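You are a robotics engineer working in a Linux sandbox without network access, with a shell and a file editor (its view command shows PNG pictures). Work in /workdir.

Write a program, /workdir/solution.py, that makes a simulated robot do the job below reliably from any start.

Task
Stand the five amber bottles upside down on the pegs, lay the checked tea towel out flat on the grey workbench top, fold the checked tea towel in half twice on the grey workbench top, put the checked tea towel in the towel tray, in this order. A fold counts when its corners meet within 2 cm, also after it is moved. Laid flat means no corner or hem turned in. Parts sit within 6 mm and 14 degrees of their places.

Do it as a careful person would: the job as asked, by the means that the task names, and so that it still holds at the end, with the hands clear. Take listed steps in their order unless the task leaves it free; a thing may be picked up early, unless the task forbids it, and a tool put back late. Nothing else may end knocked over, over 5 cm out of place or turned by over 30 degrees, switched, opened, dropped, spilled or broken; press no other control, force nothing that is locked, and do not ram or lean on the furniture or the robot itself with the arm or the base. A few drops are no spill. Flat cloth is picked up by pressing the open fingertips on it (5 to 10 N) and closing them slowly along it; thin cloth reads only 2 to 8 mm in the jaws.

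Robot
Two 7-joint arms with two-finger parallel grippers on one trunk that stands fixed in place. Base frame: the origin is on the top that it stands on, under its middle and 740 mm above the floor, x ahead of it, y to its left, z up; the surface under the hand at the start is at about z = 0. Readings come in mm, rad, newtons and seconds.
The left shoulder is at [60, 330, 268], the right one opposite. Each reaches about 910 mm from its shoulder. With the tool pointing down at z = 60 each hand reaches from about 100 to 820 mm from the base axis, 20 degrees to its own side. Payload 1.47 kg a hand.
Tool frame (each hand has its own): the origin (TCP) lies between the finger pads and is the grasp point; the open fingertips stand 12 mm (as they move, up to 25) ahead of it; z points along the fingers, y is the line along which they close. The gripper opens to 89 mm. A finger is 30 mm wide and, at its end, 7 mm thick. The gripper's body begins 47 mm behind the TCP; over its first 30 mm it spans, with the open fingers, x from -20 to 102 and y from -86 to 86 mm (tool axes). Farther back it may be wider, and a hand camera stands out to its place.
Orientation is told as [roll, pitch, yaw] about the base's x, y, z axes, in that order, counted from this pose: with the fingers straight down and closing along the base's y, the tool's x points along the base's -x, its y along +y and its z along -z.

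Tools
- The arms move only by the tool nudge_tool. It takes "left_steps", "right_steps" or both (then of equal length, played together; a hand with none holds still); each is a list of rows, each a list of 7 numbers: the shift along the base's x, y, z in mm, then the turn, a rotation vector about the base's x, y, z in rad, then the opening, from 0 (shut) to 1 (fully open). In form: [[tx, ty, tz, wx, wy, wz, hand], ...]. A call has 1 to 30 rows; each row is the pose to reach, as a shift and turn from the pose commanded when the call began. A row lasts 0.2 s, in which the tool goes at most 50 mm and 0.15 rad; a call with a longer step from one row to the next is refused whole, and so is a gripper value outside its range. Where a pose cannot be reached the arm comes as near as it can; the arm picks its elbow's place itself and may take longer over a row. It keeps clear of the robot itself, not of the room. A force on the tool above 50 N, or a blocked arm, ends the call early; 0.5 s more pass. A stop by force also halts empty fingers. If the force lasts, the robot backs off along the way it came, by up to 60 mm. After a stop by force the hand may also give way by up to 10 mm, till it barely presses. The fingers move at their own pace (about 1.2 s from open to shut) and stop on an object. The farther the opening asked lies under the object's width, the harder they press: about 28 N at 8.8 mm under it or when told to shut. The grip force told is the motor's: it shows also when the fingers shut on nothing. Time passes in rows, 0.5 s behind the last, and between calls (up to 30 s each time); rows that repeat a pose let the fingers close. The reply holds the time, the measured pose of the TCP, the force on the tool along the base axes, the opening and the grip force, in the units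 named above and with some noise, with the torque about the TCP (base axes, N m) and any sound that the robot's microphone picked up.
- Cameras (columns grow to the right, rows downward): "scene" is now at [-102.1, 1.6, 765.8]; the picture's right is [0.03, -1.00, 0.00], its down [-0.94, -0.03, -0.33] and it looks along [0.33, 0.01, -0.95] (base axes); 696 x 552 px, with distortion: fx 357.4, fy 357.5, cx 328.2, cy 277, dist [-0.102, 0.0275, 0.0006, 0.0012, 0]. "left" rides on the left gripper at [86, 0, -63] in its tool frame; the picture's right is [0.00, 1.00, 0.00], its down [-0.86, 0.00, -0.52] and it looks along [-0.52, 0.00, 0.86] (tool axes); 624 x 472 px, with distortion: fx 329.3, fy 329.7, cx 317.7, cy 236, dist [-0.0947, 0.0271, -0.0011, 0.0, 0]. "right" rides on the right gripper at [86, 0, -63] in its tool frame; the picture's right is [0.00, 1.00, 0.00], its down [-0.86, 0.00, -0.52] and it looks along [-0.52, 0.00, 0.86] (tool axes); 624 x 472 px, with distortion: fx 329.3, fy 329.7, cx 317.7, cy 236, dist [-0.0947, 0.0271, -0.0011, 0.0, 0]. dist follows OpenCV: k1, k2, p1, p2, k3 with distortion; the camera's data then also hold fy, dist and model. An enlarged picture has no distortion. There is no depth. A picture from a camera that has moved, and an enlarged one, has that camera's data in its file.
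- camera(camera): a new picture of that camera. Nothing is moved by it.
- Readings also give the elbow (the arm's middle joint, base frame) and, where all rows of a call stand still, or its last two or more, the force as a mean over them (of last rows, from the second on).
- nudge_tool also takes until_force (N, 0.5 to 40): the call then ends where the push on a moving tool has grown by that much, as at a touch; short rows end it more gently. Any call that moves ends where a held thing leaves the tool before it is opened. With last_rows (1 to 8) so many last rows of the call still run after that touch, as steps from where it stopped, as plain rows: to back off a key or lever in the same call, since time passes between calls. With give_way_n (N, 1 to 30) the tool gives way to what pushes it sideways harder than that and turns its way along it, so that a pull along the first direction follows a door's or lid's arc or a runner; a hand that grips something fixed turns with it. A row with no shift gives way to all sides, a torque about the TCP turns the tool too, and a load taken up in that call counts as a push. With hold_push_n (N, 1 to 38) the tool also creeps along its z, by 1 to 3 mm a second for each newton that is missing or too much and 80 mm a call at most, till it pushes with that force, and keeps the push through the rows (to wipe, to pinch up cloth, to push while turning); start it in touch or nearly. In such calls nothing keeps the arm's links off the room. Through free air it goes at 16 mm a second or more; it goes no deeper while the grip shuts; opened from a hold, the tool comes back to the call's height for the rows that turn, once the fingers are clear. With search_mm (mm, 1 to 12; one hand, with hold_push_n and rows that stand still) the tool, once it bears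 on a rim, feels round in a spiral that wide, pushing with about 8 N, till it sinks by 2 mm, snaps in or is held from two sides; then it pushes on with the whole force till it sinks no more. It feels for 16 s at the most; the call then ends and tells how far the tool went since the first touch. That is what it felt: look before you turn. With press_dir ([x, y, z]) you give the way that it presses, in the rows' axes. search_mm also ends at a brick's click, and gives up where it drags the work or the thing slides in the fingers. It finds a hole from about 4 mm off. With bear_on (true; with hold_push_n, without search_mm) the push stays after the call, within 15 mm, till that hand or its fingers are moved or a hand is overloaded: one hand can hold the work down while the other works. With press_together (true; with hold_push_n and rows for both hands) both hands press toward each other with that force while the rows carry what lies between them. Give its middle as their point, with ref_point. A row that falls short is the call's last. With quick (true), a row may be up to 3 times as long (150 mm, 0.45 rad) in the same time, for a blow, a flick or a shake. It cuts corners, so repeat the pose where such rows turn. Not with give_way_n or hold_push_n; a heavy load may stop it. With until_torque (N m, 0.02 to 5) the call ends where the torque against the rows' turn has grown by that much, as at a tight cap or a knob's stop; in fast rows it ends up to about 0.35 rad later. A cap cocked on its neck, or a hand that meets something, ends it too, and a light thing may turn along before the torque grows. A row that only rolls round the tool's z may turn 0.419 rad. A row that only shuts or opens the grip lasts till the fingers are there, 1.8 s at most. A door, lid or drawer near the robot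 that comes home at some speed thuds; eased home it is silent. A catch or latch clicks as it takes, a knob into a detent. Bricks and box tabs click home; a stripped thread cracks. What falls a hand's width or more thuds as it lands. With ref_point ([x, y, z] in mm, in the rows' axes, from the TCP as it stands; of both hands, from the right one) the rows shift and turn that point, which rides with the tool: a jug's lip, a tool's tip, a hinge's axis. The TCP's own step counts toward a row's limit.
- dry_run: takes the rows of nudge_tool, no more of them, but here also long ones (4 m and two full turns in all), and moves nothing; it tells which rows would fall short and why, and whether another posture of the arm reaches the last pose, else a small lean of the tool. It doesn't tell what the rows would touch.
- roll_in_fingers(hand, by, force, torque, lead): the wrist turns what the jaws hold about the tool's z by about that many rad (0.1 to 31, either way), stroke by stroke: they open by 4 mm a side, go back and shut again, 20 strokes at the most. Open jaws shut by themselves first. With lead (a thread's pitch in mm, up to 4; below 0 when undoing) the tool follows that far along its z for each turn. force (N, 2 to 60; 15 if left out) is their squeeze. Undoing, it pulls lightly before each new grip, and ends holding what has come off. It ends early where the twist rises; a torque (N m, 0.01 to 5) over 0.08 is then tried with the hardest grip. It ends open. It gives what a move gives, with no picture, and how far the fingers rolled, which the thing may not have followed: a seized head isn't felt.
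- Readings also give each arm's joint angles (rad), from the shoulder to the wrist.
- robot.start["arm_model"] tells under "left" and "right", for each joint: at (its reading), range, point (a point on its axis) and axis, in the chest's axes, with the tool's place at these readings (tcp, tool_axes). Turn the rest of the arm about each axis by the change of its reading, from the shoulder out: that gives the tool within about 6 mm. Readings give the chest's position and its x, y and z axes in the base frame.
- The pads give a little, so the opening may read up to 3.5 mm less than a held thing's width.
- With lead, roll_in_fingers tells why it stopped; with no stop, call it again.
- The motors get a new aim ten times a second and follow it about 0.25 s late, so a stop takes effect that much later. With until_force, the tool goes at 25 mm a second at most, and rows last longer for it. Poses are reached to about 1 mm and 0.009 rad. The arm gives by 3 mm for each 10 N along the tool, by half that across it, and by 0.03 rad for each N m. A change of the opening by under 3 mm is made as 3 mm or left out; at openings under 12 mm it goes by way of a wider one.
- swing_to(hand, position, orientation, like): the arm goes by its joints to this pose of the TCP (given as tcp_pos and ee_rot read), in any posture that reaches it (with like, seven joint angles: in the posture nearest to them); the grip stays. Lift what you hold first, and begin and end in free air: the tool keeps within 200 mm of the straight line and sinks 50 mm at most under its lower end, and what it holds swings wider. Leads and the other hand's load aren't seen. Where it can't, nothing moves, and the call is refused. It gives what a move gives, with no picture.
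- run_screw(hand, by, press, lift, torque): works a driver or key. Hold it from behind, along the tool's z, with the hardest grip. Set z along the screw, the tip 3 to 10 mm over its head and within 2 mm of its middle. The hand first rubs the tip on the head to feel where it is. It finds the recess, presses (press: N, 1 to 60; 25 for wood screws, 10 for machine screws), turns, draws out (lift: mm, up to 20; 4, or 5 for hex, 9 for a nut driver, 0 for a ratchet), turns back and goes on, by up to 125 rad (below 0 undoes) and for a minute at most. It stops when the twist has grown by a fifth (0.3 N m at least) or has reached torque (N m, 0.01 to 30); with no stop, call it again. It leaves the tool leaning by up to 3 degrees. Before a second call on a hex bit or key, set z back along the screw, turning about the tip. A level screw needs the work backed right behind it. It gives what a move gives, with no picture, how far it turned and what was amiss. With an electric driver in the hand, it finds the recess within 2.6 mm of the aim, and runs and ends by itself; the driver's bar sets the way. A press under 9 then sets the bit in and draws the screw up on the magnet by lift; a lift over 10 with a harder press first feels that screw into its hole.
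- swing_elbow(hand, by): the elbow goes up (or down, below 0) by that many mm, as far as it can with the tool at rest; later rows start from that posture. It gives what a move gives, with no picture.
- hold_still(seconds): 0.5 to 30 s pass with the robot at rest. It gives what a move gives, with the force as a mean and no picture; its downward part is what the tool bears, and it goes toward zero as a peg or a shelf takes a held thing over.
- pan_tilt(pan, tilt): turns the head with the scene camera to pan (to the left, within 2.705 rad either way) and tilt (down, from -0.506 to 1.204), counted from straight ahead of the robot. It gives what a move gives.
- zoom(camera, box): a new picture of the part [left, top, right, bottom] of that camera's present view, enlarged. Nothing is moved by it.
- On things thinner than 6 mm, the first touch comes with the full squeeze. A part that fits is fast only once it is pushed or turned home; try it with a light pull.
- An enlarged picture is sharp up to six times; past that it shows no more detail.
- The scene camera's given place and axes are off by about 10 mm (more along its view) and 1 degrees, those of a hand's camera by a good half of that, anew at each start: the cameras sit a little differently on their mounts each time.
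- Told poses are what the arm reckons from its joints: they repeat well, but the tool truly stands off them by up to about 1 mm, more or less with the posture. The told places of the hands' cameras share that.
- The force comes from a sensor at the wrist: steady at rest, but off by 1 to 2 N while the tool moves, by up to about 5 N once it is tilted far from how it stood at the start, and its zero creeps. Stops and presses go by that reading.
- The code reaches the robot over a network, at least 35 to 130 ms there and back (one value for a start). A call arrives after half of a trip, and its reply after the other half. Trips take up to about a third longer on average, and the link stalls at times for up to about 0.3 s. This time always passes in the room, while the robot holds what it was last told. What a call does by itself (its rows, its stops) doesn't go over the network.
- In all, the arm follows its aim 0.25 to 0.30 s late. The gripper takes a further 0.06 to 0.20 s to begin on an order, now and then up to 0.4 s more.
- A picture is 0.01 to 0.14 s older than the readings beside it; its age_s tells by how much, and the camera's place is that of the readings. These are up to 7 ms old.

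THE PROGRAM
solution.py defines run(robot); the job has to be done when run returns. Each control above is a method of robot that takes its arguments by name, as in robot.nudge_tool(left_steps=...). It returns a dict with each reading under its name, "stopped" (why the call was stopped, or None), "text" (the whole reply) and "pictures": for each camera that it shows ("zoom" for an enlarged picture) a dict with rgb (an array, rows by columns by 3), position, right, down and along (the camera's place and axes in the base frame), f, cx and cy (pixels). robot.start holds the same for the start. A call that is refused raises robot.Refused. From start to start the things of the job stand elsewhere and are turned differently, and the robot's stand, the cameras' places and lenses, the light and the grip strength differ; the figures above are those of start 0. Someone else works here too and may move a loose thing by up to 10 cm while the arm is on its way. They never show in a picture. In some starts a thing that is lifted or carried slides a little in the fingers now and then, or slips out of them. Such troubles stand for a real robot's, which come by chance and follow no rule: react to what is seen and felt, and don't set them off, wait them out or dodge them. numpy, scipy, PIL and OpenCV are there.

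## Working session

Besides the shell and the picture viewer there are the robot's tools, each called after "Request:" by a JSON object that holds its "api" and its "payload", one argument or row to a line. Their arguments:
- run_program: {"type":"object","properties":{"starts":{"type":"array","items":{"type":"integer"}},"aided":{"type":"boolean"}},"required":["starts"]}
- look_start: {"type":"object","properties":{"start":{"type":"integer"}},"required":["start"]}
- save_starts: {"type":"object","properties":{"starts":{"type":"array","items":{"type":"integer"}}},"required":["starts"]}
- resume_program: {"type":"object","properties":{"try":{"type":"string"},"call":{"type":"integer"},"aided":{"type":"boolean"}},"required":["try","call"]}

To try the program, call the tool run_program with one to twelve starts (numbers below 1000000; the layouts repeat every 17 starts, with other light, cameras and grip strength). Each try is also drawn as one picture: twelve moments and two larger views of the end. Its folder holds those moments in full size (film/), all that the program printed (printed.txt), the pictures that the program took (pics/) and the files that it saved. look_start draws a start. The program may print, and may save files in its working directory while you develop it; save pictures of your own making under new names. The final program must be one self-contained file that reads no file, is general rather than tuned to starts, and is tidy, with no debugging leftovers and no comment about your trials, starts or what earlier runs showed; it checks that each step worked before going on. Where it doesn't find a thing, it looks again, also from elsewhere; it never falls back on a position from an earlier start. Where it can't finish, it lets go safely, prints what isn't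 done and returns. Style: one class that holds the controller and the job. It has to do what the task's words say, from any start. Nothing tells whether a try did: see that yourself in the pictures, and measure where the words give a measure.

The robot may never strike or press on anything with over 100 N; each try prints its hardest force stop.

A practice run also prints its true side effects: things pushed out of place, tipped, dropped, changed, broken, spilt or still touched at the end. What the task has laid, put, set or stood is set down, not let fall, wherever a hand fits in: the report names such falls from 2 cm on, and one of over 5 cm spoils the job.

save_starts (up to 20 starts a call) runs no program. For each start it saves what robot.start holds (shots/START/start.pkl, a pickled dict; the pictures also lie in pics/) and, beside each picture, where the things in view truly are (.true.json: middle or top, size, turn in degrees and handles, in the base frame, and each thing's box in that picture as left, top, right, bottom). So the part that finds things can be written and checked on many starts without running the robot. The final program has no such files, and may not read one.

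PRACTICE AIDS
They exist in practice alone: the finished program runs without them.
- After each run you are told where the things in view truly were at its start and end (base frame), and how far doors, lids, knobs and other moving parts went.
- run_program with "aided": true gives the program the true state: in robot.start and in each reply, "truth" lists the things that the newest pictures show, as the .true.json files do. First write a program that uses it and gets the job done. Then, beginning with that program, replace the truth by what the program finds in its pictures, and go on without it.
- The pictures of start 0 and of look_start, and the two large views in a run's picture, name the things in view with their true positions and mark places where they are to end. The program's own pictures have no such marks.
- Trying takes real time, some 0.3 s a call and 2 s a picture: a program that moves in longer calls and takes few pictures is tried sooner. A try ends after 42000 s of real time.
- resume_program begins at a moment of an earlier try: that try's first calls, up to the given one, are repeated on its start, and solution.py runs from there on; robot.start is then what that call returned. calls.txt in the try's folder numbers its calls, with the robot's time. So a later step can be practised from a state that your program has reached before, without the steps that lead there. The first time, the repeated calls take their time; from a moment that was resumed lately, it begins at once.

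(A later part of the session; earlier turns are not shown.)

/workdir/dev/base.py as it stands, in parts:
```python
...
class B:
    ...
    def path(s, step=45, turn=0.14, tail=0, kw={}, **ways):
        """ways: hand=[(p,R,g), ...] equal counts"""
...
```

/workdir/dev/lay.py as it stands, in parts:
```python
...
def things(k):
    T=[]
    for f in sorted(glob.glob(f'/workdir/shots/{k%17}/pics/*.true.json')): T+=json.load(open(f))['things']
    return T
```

```bash
cd /workdir && cp -r src dev/src_025 && cat dev/lay.py dev/kin.py && python3 - <<'E'
import sys; sys.path.insert(0,'dev')
from lay import things
import numpy as np
for k in range(17):
    T=things(k)
    print(k, [(t['name'][:14], np.round(t.get('centre',t.get('top'))[:2]).tolist(), t.get('yaw'), t.get('size')) for t in T if any(n in t['name'] for n in ('tray','rack','bench','table'))])
print([t['name'] for t in things(0)])
E
```

```text
import json, glob, numpy as np
def things(k):
    T=[]
    for f in sorted(glob.glob(f'/workdir/shots/{k%17}/pics/*.true.json')): T+=json.load(open(f))['things']
    return T
import numpy as np, pickle
from scipy.spatial.transform import Rotation as Rot
class Arm:
    def __init__(s, m, chest):
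        s.at = np.array(m['at']); s.lim = np.array(m['range']); s.pt = np.array(m['point']) + chest; s.ax = np.array(m['axis'])
        s.ax /= np.linalg.norm(s.ax, axis=1)[:, None]
        s.tcp = np.array(m['tcp']) + chest; s.R = Rot.from_matrix(np.array(m['tool_axes']).T).as_matrix()
    def fk(s, q):
        R = np.eye(3); t = np.zeros(3); P = []; A = []
        for p, a, d in zip(s.pt, s.ax, q - s.at):
            P.append(R @ p + t); A.append(R @ a)
            K = np.array([[0, -a[2], a[1]], [a[2], 0, -a[0]], [-a[1], a[0], 0]]); M = np.eye(3) + np.sin(d) * K + (1 - np.cos(d)) * K @ K
            t = R @ (p - M @ p) + t; R = R @ M
        return R @ s.tcp + t, R @ s.R, np.array(P), np.array(A)
    def ik(s, q, p, R, W=np.ones(7)):
        q = np.array(q, float)
        for i in range(60):
            t, M, P, A = s.fk(q)
            e = np.r_[(p - t) / 300, Rot.from_matrix(R @ M.T).as_rotvec()]
            if np.abs(e).max() < 1e-3: break
            J = np.vstack([np.cross(A, t - P).T / 300, A.T]) * W
            free = np.ones(7)
            for _ in range(2):
                Jf = J * free
                d = W * free * (Jf.T @ np.linalg.solve(Jf @ Jf.T + 1e-3 * np.eye(6), e))
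                hit = ((q + d < s.lim[:, 0] + .02) & (d < 0)) | ((q + d > s.lim[:, 1] - .02) & (d > 0))
                if not hit.any(): break
                free[hit] = 0
            q = np.clip(q + d * min(1, 0.1 / np.abs(d).max()), s.lim[:, 0], s.lim[:, 1])
        return q, np.linalg.norm(e[:3]) * 300, np.linalg.norm(e[3:])
def seg_dist(a, b, c, d):
    t = np.linspace(0, 1, 9)[:, None]
    return np.linalg.norm((a + (b - a) * t)[:, None] - (c + (d - c) * t)[None], axis=2).min()
def caps(arm, q):
    t, R, P, A = arm.fk(q); z = R[:, 2]; x = R[:, 0]; y = R[:, 1]
    return [('fing', t + 15 * z, t - 40 * z, 30), ('link', t - 55 * z - 45 * y, t - 55 * z + 45 * y, 25), ('body', t - 85 * z, t - 240 * z, 52), ('cam', t + 86 * x - 63 * z, t + 40 * x - 130 * z, 22), ('wrist', t - 247 * z, P[5], 60), ('fore', P[5], P[3], 60), ('upper', P[3], P[1], 60), ('base', P[1] * [1, 1, 0], P[1], 60)]
class Mock:
    """kinematics only"""
    class Refused(Exception): pass
    def __init__(s, k, verbose=True):
        s.start = pickle.load(open(f'/workdir/shots/{k}/start.pkl', 'rb')); s.v = verbose
        import json; s.truth = json.load(open(f'/workdir/shots/{k}/pics/000_scene.true.json'))['things']; s.start['truth'] = s.truth
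        s.arm = {h: Arm(s.start['arm_model'][h], np.array(s.start['chest position'])) for h in ('left', 'right')}
        s.q = {h: np.array(s.start[h + '_joint angles']) for h in s.arm}; s.w = {h: 88.8 for h in s.arm}; s.t = 0; s.n = 0
    def rep(s, **k):
        r = dict(stopped=None, text='', time=s.t, pictures={}, truth=s.truth)
        for h in s.arm:
            t, R, P, A = s.arm[h].fk(s.q[h])
            r.update({h + '_tcp_pos': t.round(1).tolist(), h + '_ee_rot': Rot.from_matrix(R @ np.diag([-1., 1, -1])).as_euler('xyz').round(3).tolist(), h + '_ft_force': [0, 0, 0], h + '_gripper_width': s.w[h], h + '_elbow': P[3].round().tolist(), h + '_joint angles': s.q[h].round(3).tolist()})
        r.update(k); return r
    def nudge_tool(s, left_steps=None, right_steps=None, **kw):
        s.n += 1; rows = {h: r for h, r in (('left', left_steps), ('right', right_steps)) if r}; org = {h: s.arm[h].fk(s.q[h])[:2] for h in rows}
        notes = {}; gap = (1e9,); eb = 1e9
        for i in range(len(next(iter(rows.values())))):
            for h in rows:
                r = np.array(rows[h][i]); pr = np.array(rows[h][i - 1]) if i else np.zeros(7)
                if np.linalg.norm(r[:3] - pr[:3]) > (150 if kw.get('quick') else 50) or (Rot.from_rotvec(r[3:6]) * Rot.from_rotvec(pr[3:6]).inv()).magnitude() > 0.15: notes['STEP'] = i
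                q0 = s.q[h]; s.q[h], ep, er = s.arm[h].ik(s.q[h], org[h][0] + r[:3], Rot.from_rotvec(r[3:6]).as_matrix() @ org[h][1]); s.w[h] = max(3, r[6] * 88.8)
                if ep > 2 or er > .02: notes.setdefault('SHORT ' + h, (i, round(ep), round(er, 2)))
                if np.abs(s.q[h] - q0).max() > 0.45: notes.setdefault('FAST ' + h, i)
                if (np.minimum(s.q[h] - s.arm[h].lim[:, 0], s.arm[h].lim[:, 1] - s.q[h]) < 0.05).any(): notes.setdefault('LIMIT ' + h, (i, int(np.argmin(np.minimum(s.q[h] - s.arm[h].lim[:, 0], s.arm[h].lim[:, 1] - s.q[h]))) + 1))
                eb = min(eb, s.arm[h].fk(s.q[h])[2][3][0])
            gap = min(gap, min((round(seg_dist(a[1], a[2], b[1], b[2]) - a[3] - b[3]), a[0], b[0]) for a in caps(s.arm['left'], s.q['left']) for b in caps(s.arm['right'], s.q['right'])))
            s.t += 0.2
            for a, b in getattr(s, 'watch', lambda m: {})(s).items(): notes[a] = min(b, notes.get(a, 99))
        s.t += 0.6; r = s.rep()
        if gap[0] < 15: notes['GAP'] = gap
        if eb < -100: notes['ELBOW'] = round(eb)
        if s.v or notes: print(s.n, getattr(s, 'ph', ''), [f.name for f in __import__('traceback').extract_stack() if f.name not in ('go', 'attempt', 'rows', 'call', '_dev_call', 'together', 'nudge_tool')][-1], notes, *[h[0] + str(np.round(r[h + '_tcp_pos']).astype(int).tolist()) + (str(np.round(r[h + '_joint angles'], 2).tolist()) if s.v else '') for h in rows])
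        return r
    def camera(s, camera): s.n += 1; return s.rep(pictures={camera: s.start['pictures'][camera]})
    def zoom(s, camera, box): s.n += 1; return s.rep(pictures={'zoom': s.start['pictures'][camera]})
    def hold_still(s, seconds): s.n += 1; return s.rep()
    def swing_elbow(s, **k): s.n += 1; return s.rep()
    def pan_tilt(s, **k): s.n += 1; return s.rep()
    def swing_to(s, hand, position, orientation, like):
        s.n += 1; R = Rot.from_euler('xyz', orientation).as_matrix() @ np.diag([-1., 1, -1])
        s.q[hand], ep, er = s.arm[hand].ik(like, np.array(position), R); s.t += 3
        if s.v or ep > 2: print(s.n, 'swing', hand, round(ep), np.round(like, 2), s.q[hand].round(2))
        return s.rep()
0 [('draining rack', [277.0, -320.0], -101.0, [270.0, 70.0, 85.0]), ('grey workbench', [123.0, 28.0], 90.0, [1420.0, 810.0]), ('towel tray', [328.0, 337.0], 106.0, [242.0, 302.0]), ('towel tray', [328.0, 337.0], 106.0, [250.0, 310.0, 25.0]), ('draining rack', [277.0, -320.0], -101.0, [270.0, 70.0, 85.0]), ('grey workbench', [123.0, 28.0], 90.0, [1420.0, 810.0]), ('towel tray', [328.0, 337.0], 106.0, [242.0, 302.0]), ('towel tray', [328.0, 337.0], 106.0, [250.0, 310.0, 25.0]), ('draining rack', [277.0, -320.0], -101.0, [270.0, 70.0, 85.0]), ('grey workbench', [123.0, 28.0], 90.0, [1420.0, 810.0]), ('towel tray', [328.0, 337.0], 106.0, [242.0, 302.0]), ('towel tray', [328.0, 337.0], 106.0, [250.0, 310.0, 25.0])]
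1 [('draining rack', [242.0, -357.0], -90.0, [270.0, 70.0, 85.0]), ('grey workbench', [123.0, -72.0], 90.0, [1420.0, 810.0]), ('towel tray', [302.0, 237.0], 82.0, [242.0, 302.0]), ('draining rack', [242.0, -357.0], -90.0, [270.0, 70.0, 85.0]), ('grey workbench', [123.0, -72.0], 90.0, [1420.0, 810.0]), ('towel tray', [302.0, 237.0], 82.0, [242.0, 302.0]), ('draining rack', [242.0, -357.0], -90.0, [270.0, 70.0, 85.0]), ('grey workbench', [123.0, -72.0], 90.0, [1420.0, 810.0]), ('towel tray', [302.0, 237.0], 82.0, [242.0, 302.0])]
2 [('draining rack', [308.0, -229.0], -98.0, [270.0, 70.0, 85.0]), ('grey workbench', [123.0, 28.0], 90.0, [1420.0, 810.0]), ('towel tray', [348.0, 373.0], 94.0, [242.0, 302.0]), ('towel tray', [348.0, 373.0], 94.0, [250.0, 310.0, 25.0]), ('draining rack', [308.0, -229.0], -98.0, [270.0, 70.0, 85.0]), ('grey workbench', [123.0, 28.0], 90.0, [1420.0, 810.0]), ('towel tray', [348.0, 373.0], 94.0, [242.0, 302.0]), ('towel tray', [348.0, 373.0], 94.0, [250.0, 310.0, 25.0]), ('draining rack', [308.0, -229.0], -98.0, [270.0, 70.0, 85.0]), ('grey workbench', [123.0, 28.0], 90.0, [1420.0, 810.0]), ('towel tray', [348.0, 373.0], 94.0, [242.0, 302.0]), ('towel tray', [348.0, 373.0], 94.0, [250.0, 310.0, 25.0])]
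3 [('draining rack', [264.0, -240.0], 164.0, [270.0, 70.0, 85.0]), ('grey workbench', [123.0, 28.0], 90.0, [1420.0, 810.0]), ('towel tray', [324.0, 399.0], 91.0, [242.0, 302.0]), ('towel tray', [324.0, 399.0], 91.0, [250.0, 310.0, 25.0]), ('draining rack', [264.0, -240.0], 164.0, [270.0, 70.0, 85.0]), ('grey workbench', [123.0, 28.0], 90.0, [1420.0, 810.0]), ('towel tray', [324.0, 399.0], 91.0, [242.0, 302.0]), ('towel tray', [324.0, 399.0], 91.0, [250.0, 310.0, 25.0]), ('draining rack', [264.0, -240.0], 164.0, [270.0, 70.0, 85.0]), ('grey workbench', [123.0, 28.0], 90.0, [1420.0, 810.0]), ('towel tray', [324.0, 399.0], 91.0, [242.0, 302.0]), ('towel tray', [324.0, 399.0], 91.0, [250.0, 310.0, 25.0])]
4 [('draining rack', [242.0, -185.0], -79.0, [270.0, 70.0, 85.0]), ('grey workbench', [123.0, 28.0], 90.0, [1420.0, 810.0]), ('towel tray', [313.0, 382.0], 101.0, [242.0, 302.0]), ('towel tray', [313.0, 382.0], 101.0, [250.0, 310.0, 25.0]), ('draining rack', [242.0, -185.0], -79.0, [270.0, 70.0, 85.0]), ('grey workbench', [123.0, 28.0], 90.0, [1420.0, 810.0]), ('towel tray', [313.0, 382.0], 101.0, [242.0, 302.0]), ('towel tray', [313.0, 382.0], 101.0, [250.0, 310.0, 25.0]), ('draining rack', [242.0, -185.0], -79.0, [270.0, 70.0, 85.0]), ('grey workbench', [123.0, 28.0], 90.0, [1420.0, 810.0]), ('towel tray', [313.0, 382.0], 101.0, [242.0, 302.0]), ('towel tray', [313.0, 382.0], 101.0, [250.0, 310.0, 25.0])]
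5 [('draining rack', [228.0, -278.0], 76.0, [270.0, 70.0, 85.0]), ('grey workbench', [123.0, 28.0], 90.0, [1420.0, 810.0]), ('towel tray', [348.0, 367.0], 87.0, [242.0, 302.0]), ('towel tray', [348.0, 367.0], 87.0, [250.0, 310.0, 25.0]), ('draining rack', [228.0, -278.0], 76.0, [270.0, 70.0, 85.0]), ('grey workbench', [123.0, 28.0], 90.0, [1420.0, 810.0]), ('towel tray', [348.0, 367.0], 87.0, [242.0, 302.0]), ('towel tray', [348.0, 367.0], 87.0, [250.0, 310.0, 25.0]), ('draining rack', [228.0, -278.0], 76.0, [270.0, 70.0, 85.0]), ('grey workbench', [123.0, 28.0], 90.0, [1420.0, 810.0]), ('towel tray', [348.0, 367.0], 87.0, [242.0, 302.0]), ('towel tray', [348.0, 367.0], 87.0, [250.0, 310.0, 25.0])]
6 [('draining rack', [248.0, -208.0], 81.0, [270.0, 70.0, 85.0]), ('grey workbench', [123.0, 28.0], 90.0, [1420.0, 810.0]), ('towel tray', [311.0, 337.0], 99.0, [242.0, 302.0]), ('towel tray', [311.0, 337.0], 99.0, [250.0, 310.0, 25.0]), ('draining rack', [248.0, -208.0], 81.0, [270.0, 70.0, 85.0]), ('grey workbench', [123.0, 28.0], 90.0, [1420.0, 810.0]), ('towel tray', [311.0, 337.0], 99.0, [242.0, 302.0]), ('towel tray', [311.0, 337.0], 99.0, [250.0, 310.0, 25.0]), ('draining rack', [248.0, -208.0], 81.0, [270.0, 70.0, 85.0]), ('grey workbench', [123.0, 28.0], 90.0, [1420.0, 810.0]), ('towel tray', [311.0, 337.0], 99.0, [242.0, 302.0]), ('towel tray', [311.0, 337.0], 99.0, [250.0, 310.0, 25.0])]
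7 [('draining rack', [299.0, -253.0], 112.0, [270.0, 70.0, 85.0]), ('grey workbench', [123.0, 28.0], 90.0, [1420.0, 810.0]), ('towel tray', [360.0, 373.0], 87.0, [242.0, 302.0]), ('towel tray', [360.0, 373.0], 87.0, [250.0, 310.0, 25.0]), ('draining rack', [299.0, -253.0], 112.0, [270.0, 70.0, 85.0]), ('grey workbench', [123.0, 28.0], 90.0, [1420.0, 810.0]), ('towel tray', [360.0, 373.0], 87.0, [242.0, 302.0]), ('towel tray', [360.0, 373.0], 87.0, [250.0, 310.0, 25.0]), ('draining rack', [299.0, -253.0], 112.0, [270.0, 70.0, 85.0]), ('grey workbench', [123.0, 28.0], 90.0, [1420.0, 810.0]), ('towel tray', [360.0, 373.0], 87.0, [242.0, 302.0]), ('towel tray', [360.0, 373.0], 87.0, [250.0, 310.0, 25.0])]
8 [('draining rack', [240.0, -384.0], -96.0, [270.0, 70.0, 85.0]), ('grey workbench', [123.0, -72.0], 90.0, [1420.0, 810.0]), ('towel tray', [307.0, 286.0], 85.0, [242.0, 302.0]), ('draining rack', [240.0, -384.0], -96.0, [270.0, 70.0, 85.0]), ('grey workbench', [123.0, -72.0], 90.0, [1420.0, 810.0]), ('towel tray', [307.0, 286.0], 85.0, [242.0, 302.0]), ('draining rack', [240.0, -384.0], -96.0, [270.0, 70.0, 85.0]), ('grey workbench', [123.0, -72.0], 90.0, [1420.0, 810.0]), ('towel tray', [307.0, 286.0], 85.0, [242.0, 302.0])]
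9 [('draining rack', [281.0, -339.0], 104.0, [270.0, 70.0, 85.0]), ('grey workbench', [123.0, 28.0], 90.0, [1420.0, 810.0]), ('towel tray', [347.0, 418.0], 92.0, [242.0, 302.0]), ('draining rack', [281.0, -339.0], 104.0, [270.0, 70.0, 85.0]), ('grey workbench', [123.0, 28.0], 90.0, [1420.0, 810.0]), ('towel tray', [347.0, 418.0], 92.0, [242.0, 302.0]), ('draining rack', [281.0, -339.0], 104.0, [270.0, 70.0, 85.0]), ('grey workbench', [123.0, 28.0], 90.0, [1420.0, 810.0]), ('towel tray', [347.0, 418.0], 92.0, [242.0, 302.0])]
10 [('draining rack', [226.0, -207.0], -173.0, [270.0, 70.0, 85.0]), ('grey workbench', [123.0, 28.0], 90.0, [1420.0, 810.0]), ('towel tray', [340.0, 331.0], 102.0, [242.0, 302.0]), ('towel tray', [340.0, 331.0], 102.0, [250.0, 310.0, 25.0]), ('draining rack', [226.0, -207.0], -173.0, [270.0, 70.0, 85.0]), ('grey workbench', [123.0, 28.0], 90.0, [1420.0, 810.0]), ('towel tray', [340.0, 331.0], 102.0, [242.0, 302.0]), ('towel tray', [340.0, 331.0], 102.0, [250.0, 310.0, 25.0]), ('draining rack', [226.0, -207.0], -173.0, [270.0, 70.0, 85.0]), ('grey workbench', [123.0, 28.0], 90.0, [1420.0, 810.0]), ('towel tray', [340.0, 331.0], 102.0, [242.0, 302.0]), ('towel tray', [340.0, 331.0], 102.0, [250.0, 310.0, 25.0])]
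11 [('draining rack', [240.0, -349.0], 56.0, [270.0, 70.0, 85.0]), ('grey workbench', [123.0, -72.0], 90.0, [1420.0, 810.0]), ('towel tray', [309.0, 267.0], 91.0, [242.0, 302.0]), ('towel tray', [309.0, 267.0], 91.0, [250.0, 310.0, 25.0]), ('draining rack', [240.0, -349.0], 56.0, [270.0, 70.0, 85.0]), ('grey workbench', [123.0, -72.0], 90.0, [1420.0, 810.0]), ('towel tray', [309.0, 267.0], 91.0, [242.0, 302.0]), ('towel tray', [309.0, 267.0], 91.0, [250.0, 310.0, 25.0]), ('draining rack', [240.0, -349.0], 56.0, [270.0, 70.0, 85.0]), ('grey workbench', [123.0, -72.0], 90.0, [1420.0, 810.0]), ('towel tray', [309.0, 267.0], 91.0, [242.0, 302.0]), ('towel tray', [309.0, 267.0], 91.0, [250.0, 310.0, 25.0])]
12 [('draining rack', [369.0, -359.0], -86.0, [270.0, 70.0, 85.0]), ('grey workbench', [123.0, 28.0], 90.0, [1420.0, 810.0]), ('towel tray', [354.0, 383.0], 95.0, [242.0, 302.0]), ('towel tray', [354.0, 383.0], 95.0, [250.0, 310.0, 25.0]), ('draining rack', [369.0, -359.0], -86.0, [270.0, 70.0, 85.0]), ('grey workbench', [123.0, 28.0], 90.0, [1420.0, 810.0]), ('towel tray', [354.0, 383.0], 95.0, [242.0, 302.0]), ('towel tray', [354.0, 383.0], 95.0, [250.0, 310.0, 25.0]), ('draining rack', [369.0, -359.0], -86.0, [270.0, 70.0, 85.0]), ('grey workbench', [123.0, 28.0], 90.0, [1420.0, 810.0]), ('towel tray', [354.0, 383.0], 95.0, [242.0, 302.0]), ('towel tray', [354.0, 383.0], 95.0, [250.0, 310.0, 25.0])]
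13 [('draining rack', [227.0, -244.0], -95.0, [270.0, 70.0, 85.0]), ('grey workbench', [123.0, 28.0], 90.0, [1420.0, 810.0]), ('towel tray', [345.0, 426.0], 91.0, [242.0, 302.0]), ('towel tray', [345.0, 426.0], 91.0, [250.0, 310.0, 25.0]), ('draining rack', [227.0, -244.0], -95.0, [270.0, 70.0, 85.0]), ('grey workbench', [123.0, 28.0], 90.0, [1420.0, 810.0]), ('towel tray', [345.0, 426.0], 91.0, [242.0, 302.0]), ('towel tray', [345.0, 426.0], 91.0, [250.0, 310.0, 25.0]), ('draining rack', [227.0, -244.0], -95.0, [270.0, 70.0, 85.0]), ('grey workbench', [123.0, 28.0], 90.0, [1420.0, 810.0]), ('towel tray', [345.0, 426.0], 91.0, [242.0, 302.0]), ('towel tray', [345.0, 426.0], 91.0, [250.0, 310.0, 25.0])]
14 [('draining rack', [292.0, -387.0], -103.0, [270.0, 70.0, 85.0]), ('grey workbench', [123.0, -72.0], 90.0, [1420.0, 810.0]), ('towel tray', [318.0, 278.0], 94.0, [242.0, 302.0]), ('towel tray', [318.0, 278.0], 94.0, [250.0, 310.0, 25.0]), ('draining rack', [292.0, -387.0], -103.0, [270.0, 70.0, 85.0]), ('grey workbench', [123.0, -72.0], 90.0, [1420.0, 810.0]), ('towel tray', [318.0, 278.0], 94.0, [242.0, 302.0]), ('towel tray', [318.0, 278.0], 94.0, [250.0, 310.0, 25.0]), ('draining rack', [292.0, -387.0], -103.0, [270.0, 70.0, 85.0]), ('grey workbench', [123.0, -72.0], 90.0, [1420.0, 810.0]), ('towel tray', [318.0, 278.0], 94.0, [242.0, 302.0]), ('towel tray', [318.0, 278.0], 94.0, [250.0, 310.0, 25.0])]
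15 [('draining rack', [237.0, -182.0], 78.0, [270.0, 70.0, 85.0]), ('grey workbench', [123.0, 28.0], 90.0, [1420.0, 810.0]), ('towel tray', [361.0, 438.0], 88.0, [242.0, 302.0]), ('towel tray', [361.0, 438.0], 88.0, [250.0, 310.0, 25.0]), ('draining rack', [237.0, -182.0], 78.0, [270.0, 70.0, 85.0]), ('grey workbench', [123.0, 28.0], 90.0, [1420.0, 810.0]), ('towel tray', [361.0, 438.0], 88.0, [242.0, 302.0]), ('towel tray', [361.0, 438.0], 88.0, [250.0, 310.0, 25.0]), ('draining rack', [237.0, -182.0], 78.0, [270.0, 70.0, 85.0]), ('grey workbench', [123.0, 28.0], 90.0, [1420.0, 810.0]), ('towel tray', [361.0, 438.0], 88.0, [242.0, 302.0]), ('towel tray', [361.0, 438.0], 88.0, [250.0, 310.0, 25.0])]
16 [('draining rack', [256.0, -252.0], 101.0, [270.0, 70.0, 85.0]), ('grey workbench', [123.0, 28.0], 90.0, [1420.0, 810.0]), ('towel tray', [328.0, 350.0], 79.0, [242.0, 302.0]), ('towel tray', [328.0, 350.0], 79.0, [250.0, 310.0, 25.0]), ('draining rack', [256.0, -252.0], 101.0, [270.0, 70.0, 85.0]), ('grey workbench', [123.0, 28.0], 90.0, [1420.0, 810.0]), ('towel tray', [328.0, 350.0], 79.0, [242.0, 302.0]), ('towel tray', [328.0, 350.0], 79.0, [250.0, 310.0, 25.0]), ('draining rack', [256.0, -252.0], 101.0, [270.0, 70.0, 85.0]), ('grey workbench', [123.0, 28.0], 90.0, [1420.0, 810.0]), ('towel tray', [328.0, 350.0], 79.0, [242.0, 302.0]), ('towel tray', [328.0, 350.0], 79.0, [250.0, 310.0, 25.0])]
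['draining rack', 'amber bottle', 'amber bottle', 'amber bottle', 'amber bottle', 'amber bottle', 'checked tea towel', 'grey workbench top', 'towel tray', 'rinsing board', 'towel tray', 'draining rack', 'amber bottle', 'amber bottle', 'amber bottle', 'amber bottle', 'amber bottle', 'checked tea towel', 'grey workbench top', 'towel tray', 'rinsing board', 'towel tray', 'draining rack', 'amber bottle', 'amber bottle', 'amber bottle', 'amber bottle', 'amber bottle', 'checked tea towel', 'grey workbench top', 'towel tray', 'rinsing board', 'towel tray']
```

```bash
cd /workdir && grep -n -B8 -A3 -m2 "TROUBLE it found" runs/025_start47/log.txt | cut -c1-260; echo; grep -n -B9 -A2 -m1 "TROUBLE a pose" runs/025_start40/log.txt | cut -c1-260; echo;  grep -n -B14 -A2 -m1 "TROUBLE no trail" runs/025_start39/log.txt | cut -c1-220
```

```text
577-#406 see_towel zoom t=714.8 r2  
578-   T [[111, -51, 1], [556, -2, 4], [522, 308, 5], [71, 254, 1]] 0.99 spread 548.4
579-   state 1 [[113, -57], [563, -4], [526, 309], [76, 252]] [452.7, 315.5, 453.5, 311.2] [112.4000015258789, 3.0, 1.5, -2.700000047683716]
580-   STATE 0
581-#407 see_towel zoom t=714.8 r3  
582-   T [[111, -51, 1], [556, -2, 4], [522, 308, 5], [71, 254, 1]] 0.99 spread 548.4
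583-   pinch right [102.2, 231.79] -2.17 70
584-#408 pinch_corner nudge t=717.1 r5  r[470.4, -178.9, 320.1][-0.002, 0.0, -1.943] F[0.0, 0.0, 0.1] w59.8 q[0.33, -0.14, 0.02, 1.93, 0.0, 1.35, -0.85]
585:   TROUBLE it found no way there; nothing moved
586-#410 let_go nudge t=719.3 r5  l[469.6, 400.7, 394.3][-0.002, 0.0, 1.942] F[1.0, -0.6, -0.2] w50.4 q[-0.18, -0.19, 0.01, 1.77, 0.0, 1.56, -1.37]
587-#411 park swing t=720.4 r3  l[470.2, 400.9, 320.0][-0.002, 0.0, 1.942] F[0.7, -0.6, 0.0] w50.4 q[-0.18, -0.22, 0.0, 2.0, 0.0, 1.35, -1.37]
588-#412 let_go nudge t=722.5 r5  r[469.6, -179.0, 394.7][-0.002, 0.0, -1.943] F[0.2, 0.1, 0.0] w50.0 q[0.32, -0.12, 0.03, 1.69, 0.0, 1.57, -0.85]
--
590-#414 see_towel zoom t=723.6 r2  
591-   T [[111, -51, 1], [556, -2, 4], [522, 308, 5], [71, 254, 1]] 0.99 spread 548.4
592-   state 1 [[113, -57], [562, -5], [526, 309], [76, 252]] [452.5, 315.7, 453.5, 310.7] [112.4000015258789, 3.0, 1.600000023841858, -2.9000000953674316]
593-   STATE 0
594-#415 see_towel zoom t=723.6 r3  
595-   T [[111, -51, 1], [556, -2, 4], [522, 308, 5], [71, 254, 1]] 0.99 spread 548.4
596-   pinch right [102.62, 232.46] -2.16 70
597-#416 pinch_corner nudge t=726.2 r5  r[470.3, -178.8, 320.1][-0.002, 0.0, -1.943] F[0.1, -0.2, 0.2] w50.0 q[0.32, -0.14, 0.03, 1.93, 0.0, 1.35, -0.85]
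598:   TROUBLE it found no way there; nothing moved
599-#418 let_go nudge t=728.0 r4  l[470.0, 400.6, 394.8][-0.003, 0.0, 1.942] F[0.9, -0.7, -0.4] w50.4 q[-0.17, -0.19, -0.0, 1.77, 0.0, 1.56, -1.37]
600-#419 park swing t=729.1 r3  l[469.9, 400.8, 320.1][-0.002, 0.0, 1.942] F[0.8, -0.9, 0.1] w50.4 q[-0.16, -0.22, -0.0, 2.0, -0.0, 1.35, -1.37]
601-#420 let_go nudge t=730.8 r4  r[469.9, -178.9, 394.4][-0.002, 0.0, -1.943] F[0.1, -0.1, 0.1] w50.0 q[0.32, -0.12, 0.03, 1.69, 0.0, 1.57, -0.85]

559-#398 pinch_corner nudge t=719.1 r4  l[469.9, 392.5, 319.9][-0.002, 0.002, 1.942] F[-0.2, 0.1, -0.1] w21.7 q[-0.12, -0.22, -0.03, 2.01, -0.0, 1.35, -1.35]
560-#399 pinch_corner swing t=720.7 r4  l[294.4, 329.8, 219.6][0.29, -0.159, 2.059] F[0.2, 0.1, -0.4] w21.7 q[0.01, -0.53, -0.01, 2.52, -0.0, 1.48, -1.05]
561-#400 pinch nudge t=722.5 r7  l[294.1, 330.9, 41.7][0.004, -0.002, 2.079] F[-0.1, -0.2, 0.0] w70.4 q[0.01, -0.4, -0.02, 3.07, -0.02, 0.48, -1.05]
562-#401 pinch nudge t=724.1 r13 stopped in row 3 (left hand): the force on the tool changed by as much as was asked; the commanded pose now lies on the row's line, as far along as th l[294.9, 329.7, 26.3][0.0, -0.002, 2.079] F[-0.2, -0.1, 2.3] w70.4 q[0.02, -
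563-#402 pinch nudge t=728.2 r68  l[296.3, 329.8, 32.4][-0.009, 0.002, 2.075] F[0.3, 0.2, 7.6] w8.4 q[0.02, -0.34, -0.02, 3.08, -0.03, 0.4, -1.04]
564-#403 pinch_corner nudge t=729.5 r23  l[294.2, 329.6, 79.8][-0.005, 0.0, 2.075] F[0.3, -0.1, -0.1] w7.1 q[0.02, -0.6, -0.02, 3.05, -0.03, 0.69, -1.05]
565-#404 take_trailing swing t=730.3 r13  l[294.2, 329.6, 79.5][-0.003, 0.0, 2.075] F[0.1, 0.2, -0.3] w7.1 q[0.02, -0.6, -0.02, 3.04, -0.02, 0.69, -1.05]
566-#405 take_trailing nudge t=731.4 r15  l[293.6, 330.1, 149.4][-0.005, 0.0, 2.075] F[0.0, -0.1, -0.7] w7.1 q[0.03, -0.81, -0.03, 2.93, -0.02, 1.02, -1.04]
567-#406 take_trailing swing t=732.3 r11  l[293.9, 330.2, 149.4][-0.003, 0.0, 2.075] F[-0.2, 0.2, -0.4] w7.1 q[0.03, -0.81, -0.03, 2.93, -0.02, 1.02, -1.04]
568:   TROUBLE a pose was out of reach
569-#407 let_go nudge t=734.5 r30  r[469.7, -187.6, 395.0][-0.002, 0.002, -1.938] F[0.3, -0.3, 0.6] w49.6 q[0.39, -0.13, -0.05, 1.7, -0.0, 1.57, -0.87]
570-#408 park swing t=735.6 r16  r[470.2, -187.2, 319.8][-0.003, 0.002, -1.938] F[0.2, -0.9, 0.6] w49.6 q[0.38, -0.15, -0.04, 1.94, -0.0, 1.35, -0.86]

400-#292 see_towel zoom t=556.9 r2  
401-   T [[586, -112, 32], [583, -104, 52], [576, -48, 33], [567, -65, 25]] 0.08 spread 64.8
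402-#293 take_trailing nudge t=561.7 r52  r[235.5, 166.5, 560.2][0.597, 0.344, -0.794] F[0.1, 0.4, -0.7] w3.6 q[0.78, -0.23, 0.37, 1.59, 0.14, 1.09, -1.1]
403-#294 take_trailing nudge t=565.6 r49  r[574.6, -94.1, 280.0][0.0, -0.002, -0.896] F[-0.1, 0.5, -0.6] w3.6 q[0.4, 0.31, 0.04, 1.5, -0.01, 1.34, -1.81]
404-#295 see_towel zoom t=565.6 r2  
405-   T [[595, -101, 30], [589, -97, 51], [585, -43, 33], [578, -57, 25]] 0.09 spread 58.9
406-#296 take_trailing nudge t=570.2 r62  r[235.3, 165.2, 430.0][0.066, 0.051, -0.904] F[0.1, 0.2, -0.7] w3.6 q[0.86, 0.18, 0.43, 1.28, -0.07, 1.62, -0.96]
407-#297 take_trailing nudge t=574.3 r59  r[574.9, -94.3, 176.2][0.009, -0.003, -0.894] F[-0.1, 0.2, -0.6] w3.6 q[0.43, 0.36, 0.0, 1.73, -0.0, 1.04, -1.82]
408-#298 see_towel zoom t=574.3 r3  
409-   T [[477, -77, 1], [494, -80, 3], [564, -17, -57], [500, -22, 2]] 0.12 spread 120.6
410-#299 take_trailing nudge t=578.7 r58  r[234.8, 165.9, 319.5][-0.003, 0.0, -0.899] F[0.1, 0.2, -0.4] w3.6 q[0.88, 0.18, 0.39, 1.58, -0.06, 1.4, -0.96]
411-#300 take_trailing nudge t=583.1 r61  r[574.3, -94.0, 89.7][-0.002, 0.0, -0.904] F[-0.1, 0.5, -0.1] w3.6 q[0.4, 0.48, 0.03, 1.81, -0.02, 0.85, -1.79]
412-#301 see_towel zoom t=583.1 r4  
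413-   T [[434, -18, 2], [429, -40, 12], [495, 58, 1], [426, 11, 5]] 0.17 spread 118.7
414:   TROUBLE no trailing corner was caught
415-#302 let_go nudge t=585.9 r38  l[470.1, 345.8, 395.4][0.002, -0.003, 1.941] F[-0.1, 0.8, -0.9] w49.7 q[-0.01, -0.2, -0.02, 1.78, -0.01, 1.57, -1.23]
416-#303 park swing t=587.0 r18  l[470.0, 345.7, 320.1][0.002, -0.003, 1.941] F[-0.3, 1.5, -0.7] w49.7 q[-0.01, -0.23, -0.03, 2.02, -0.01, 1.36, -1.23]
```

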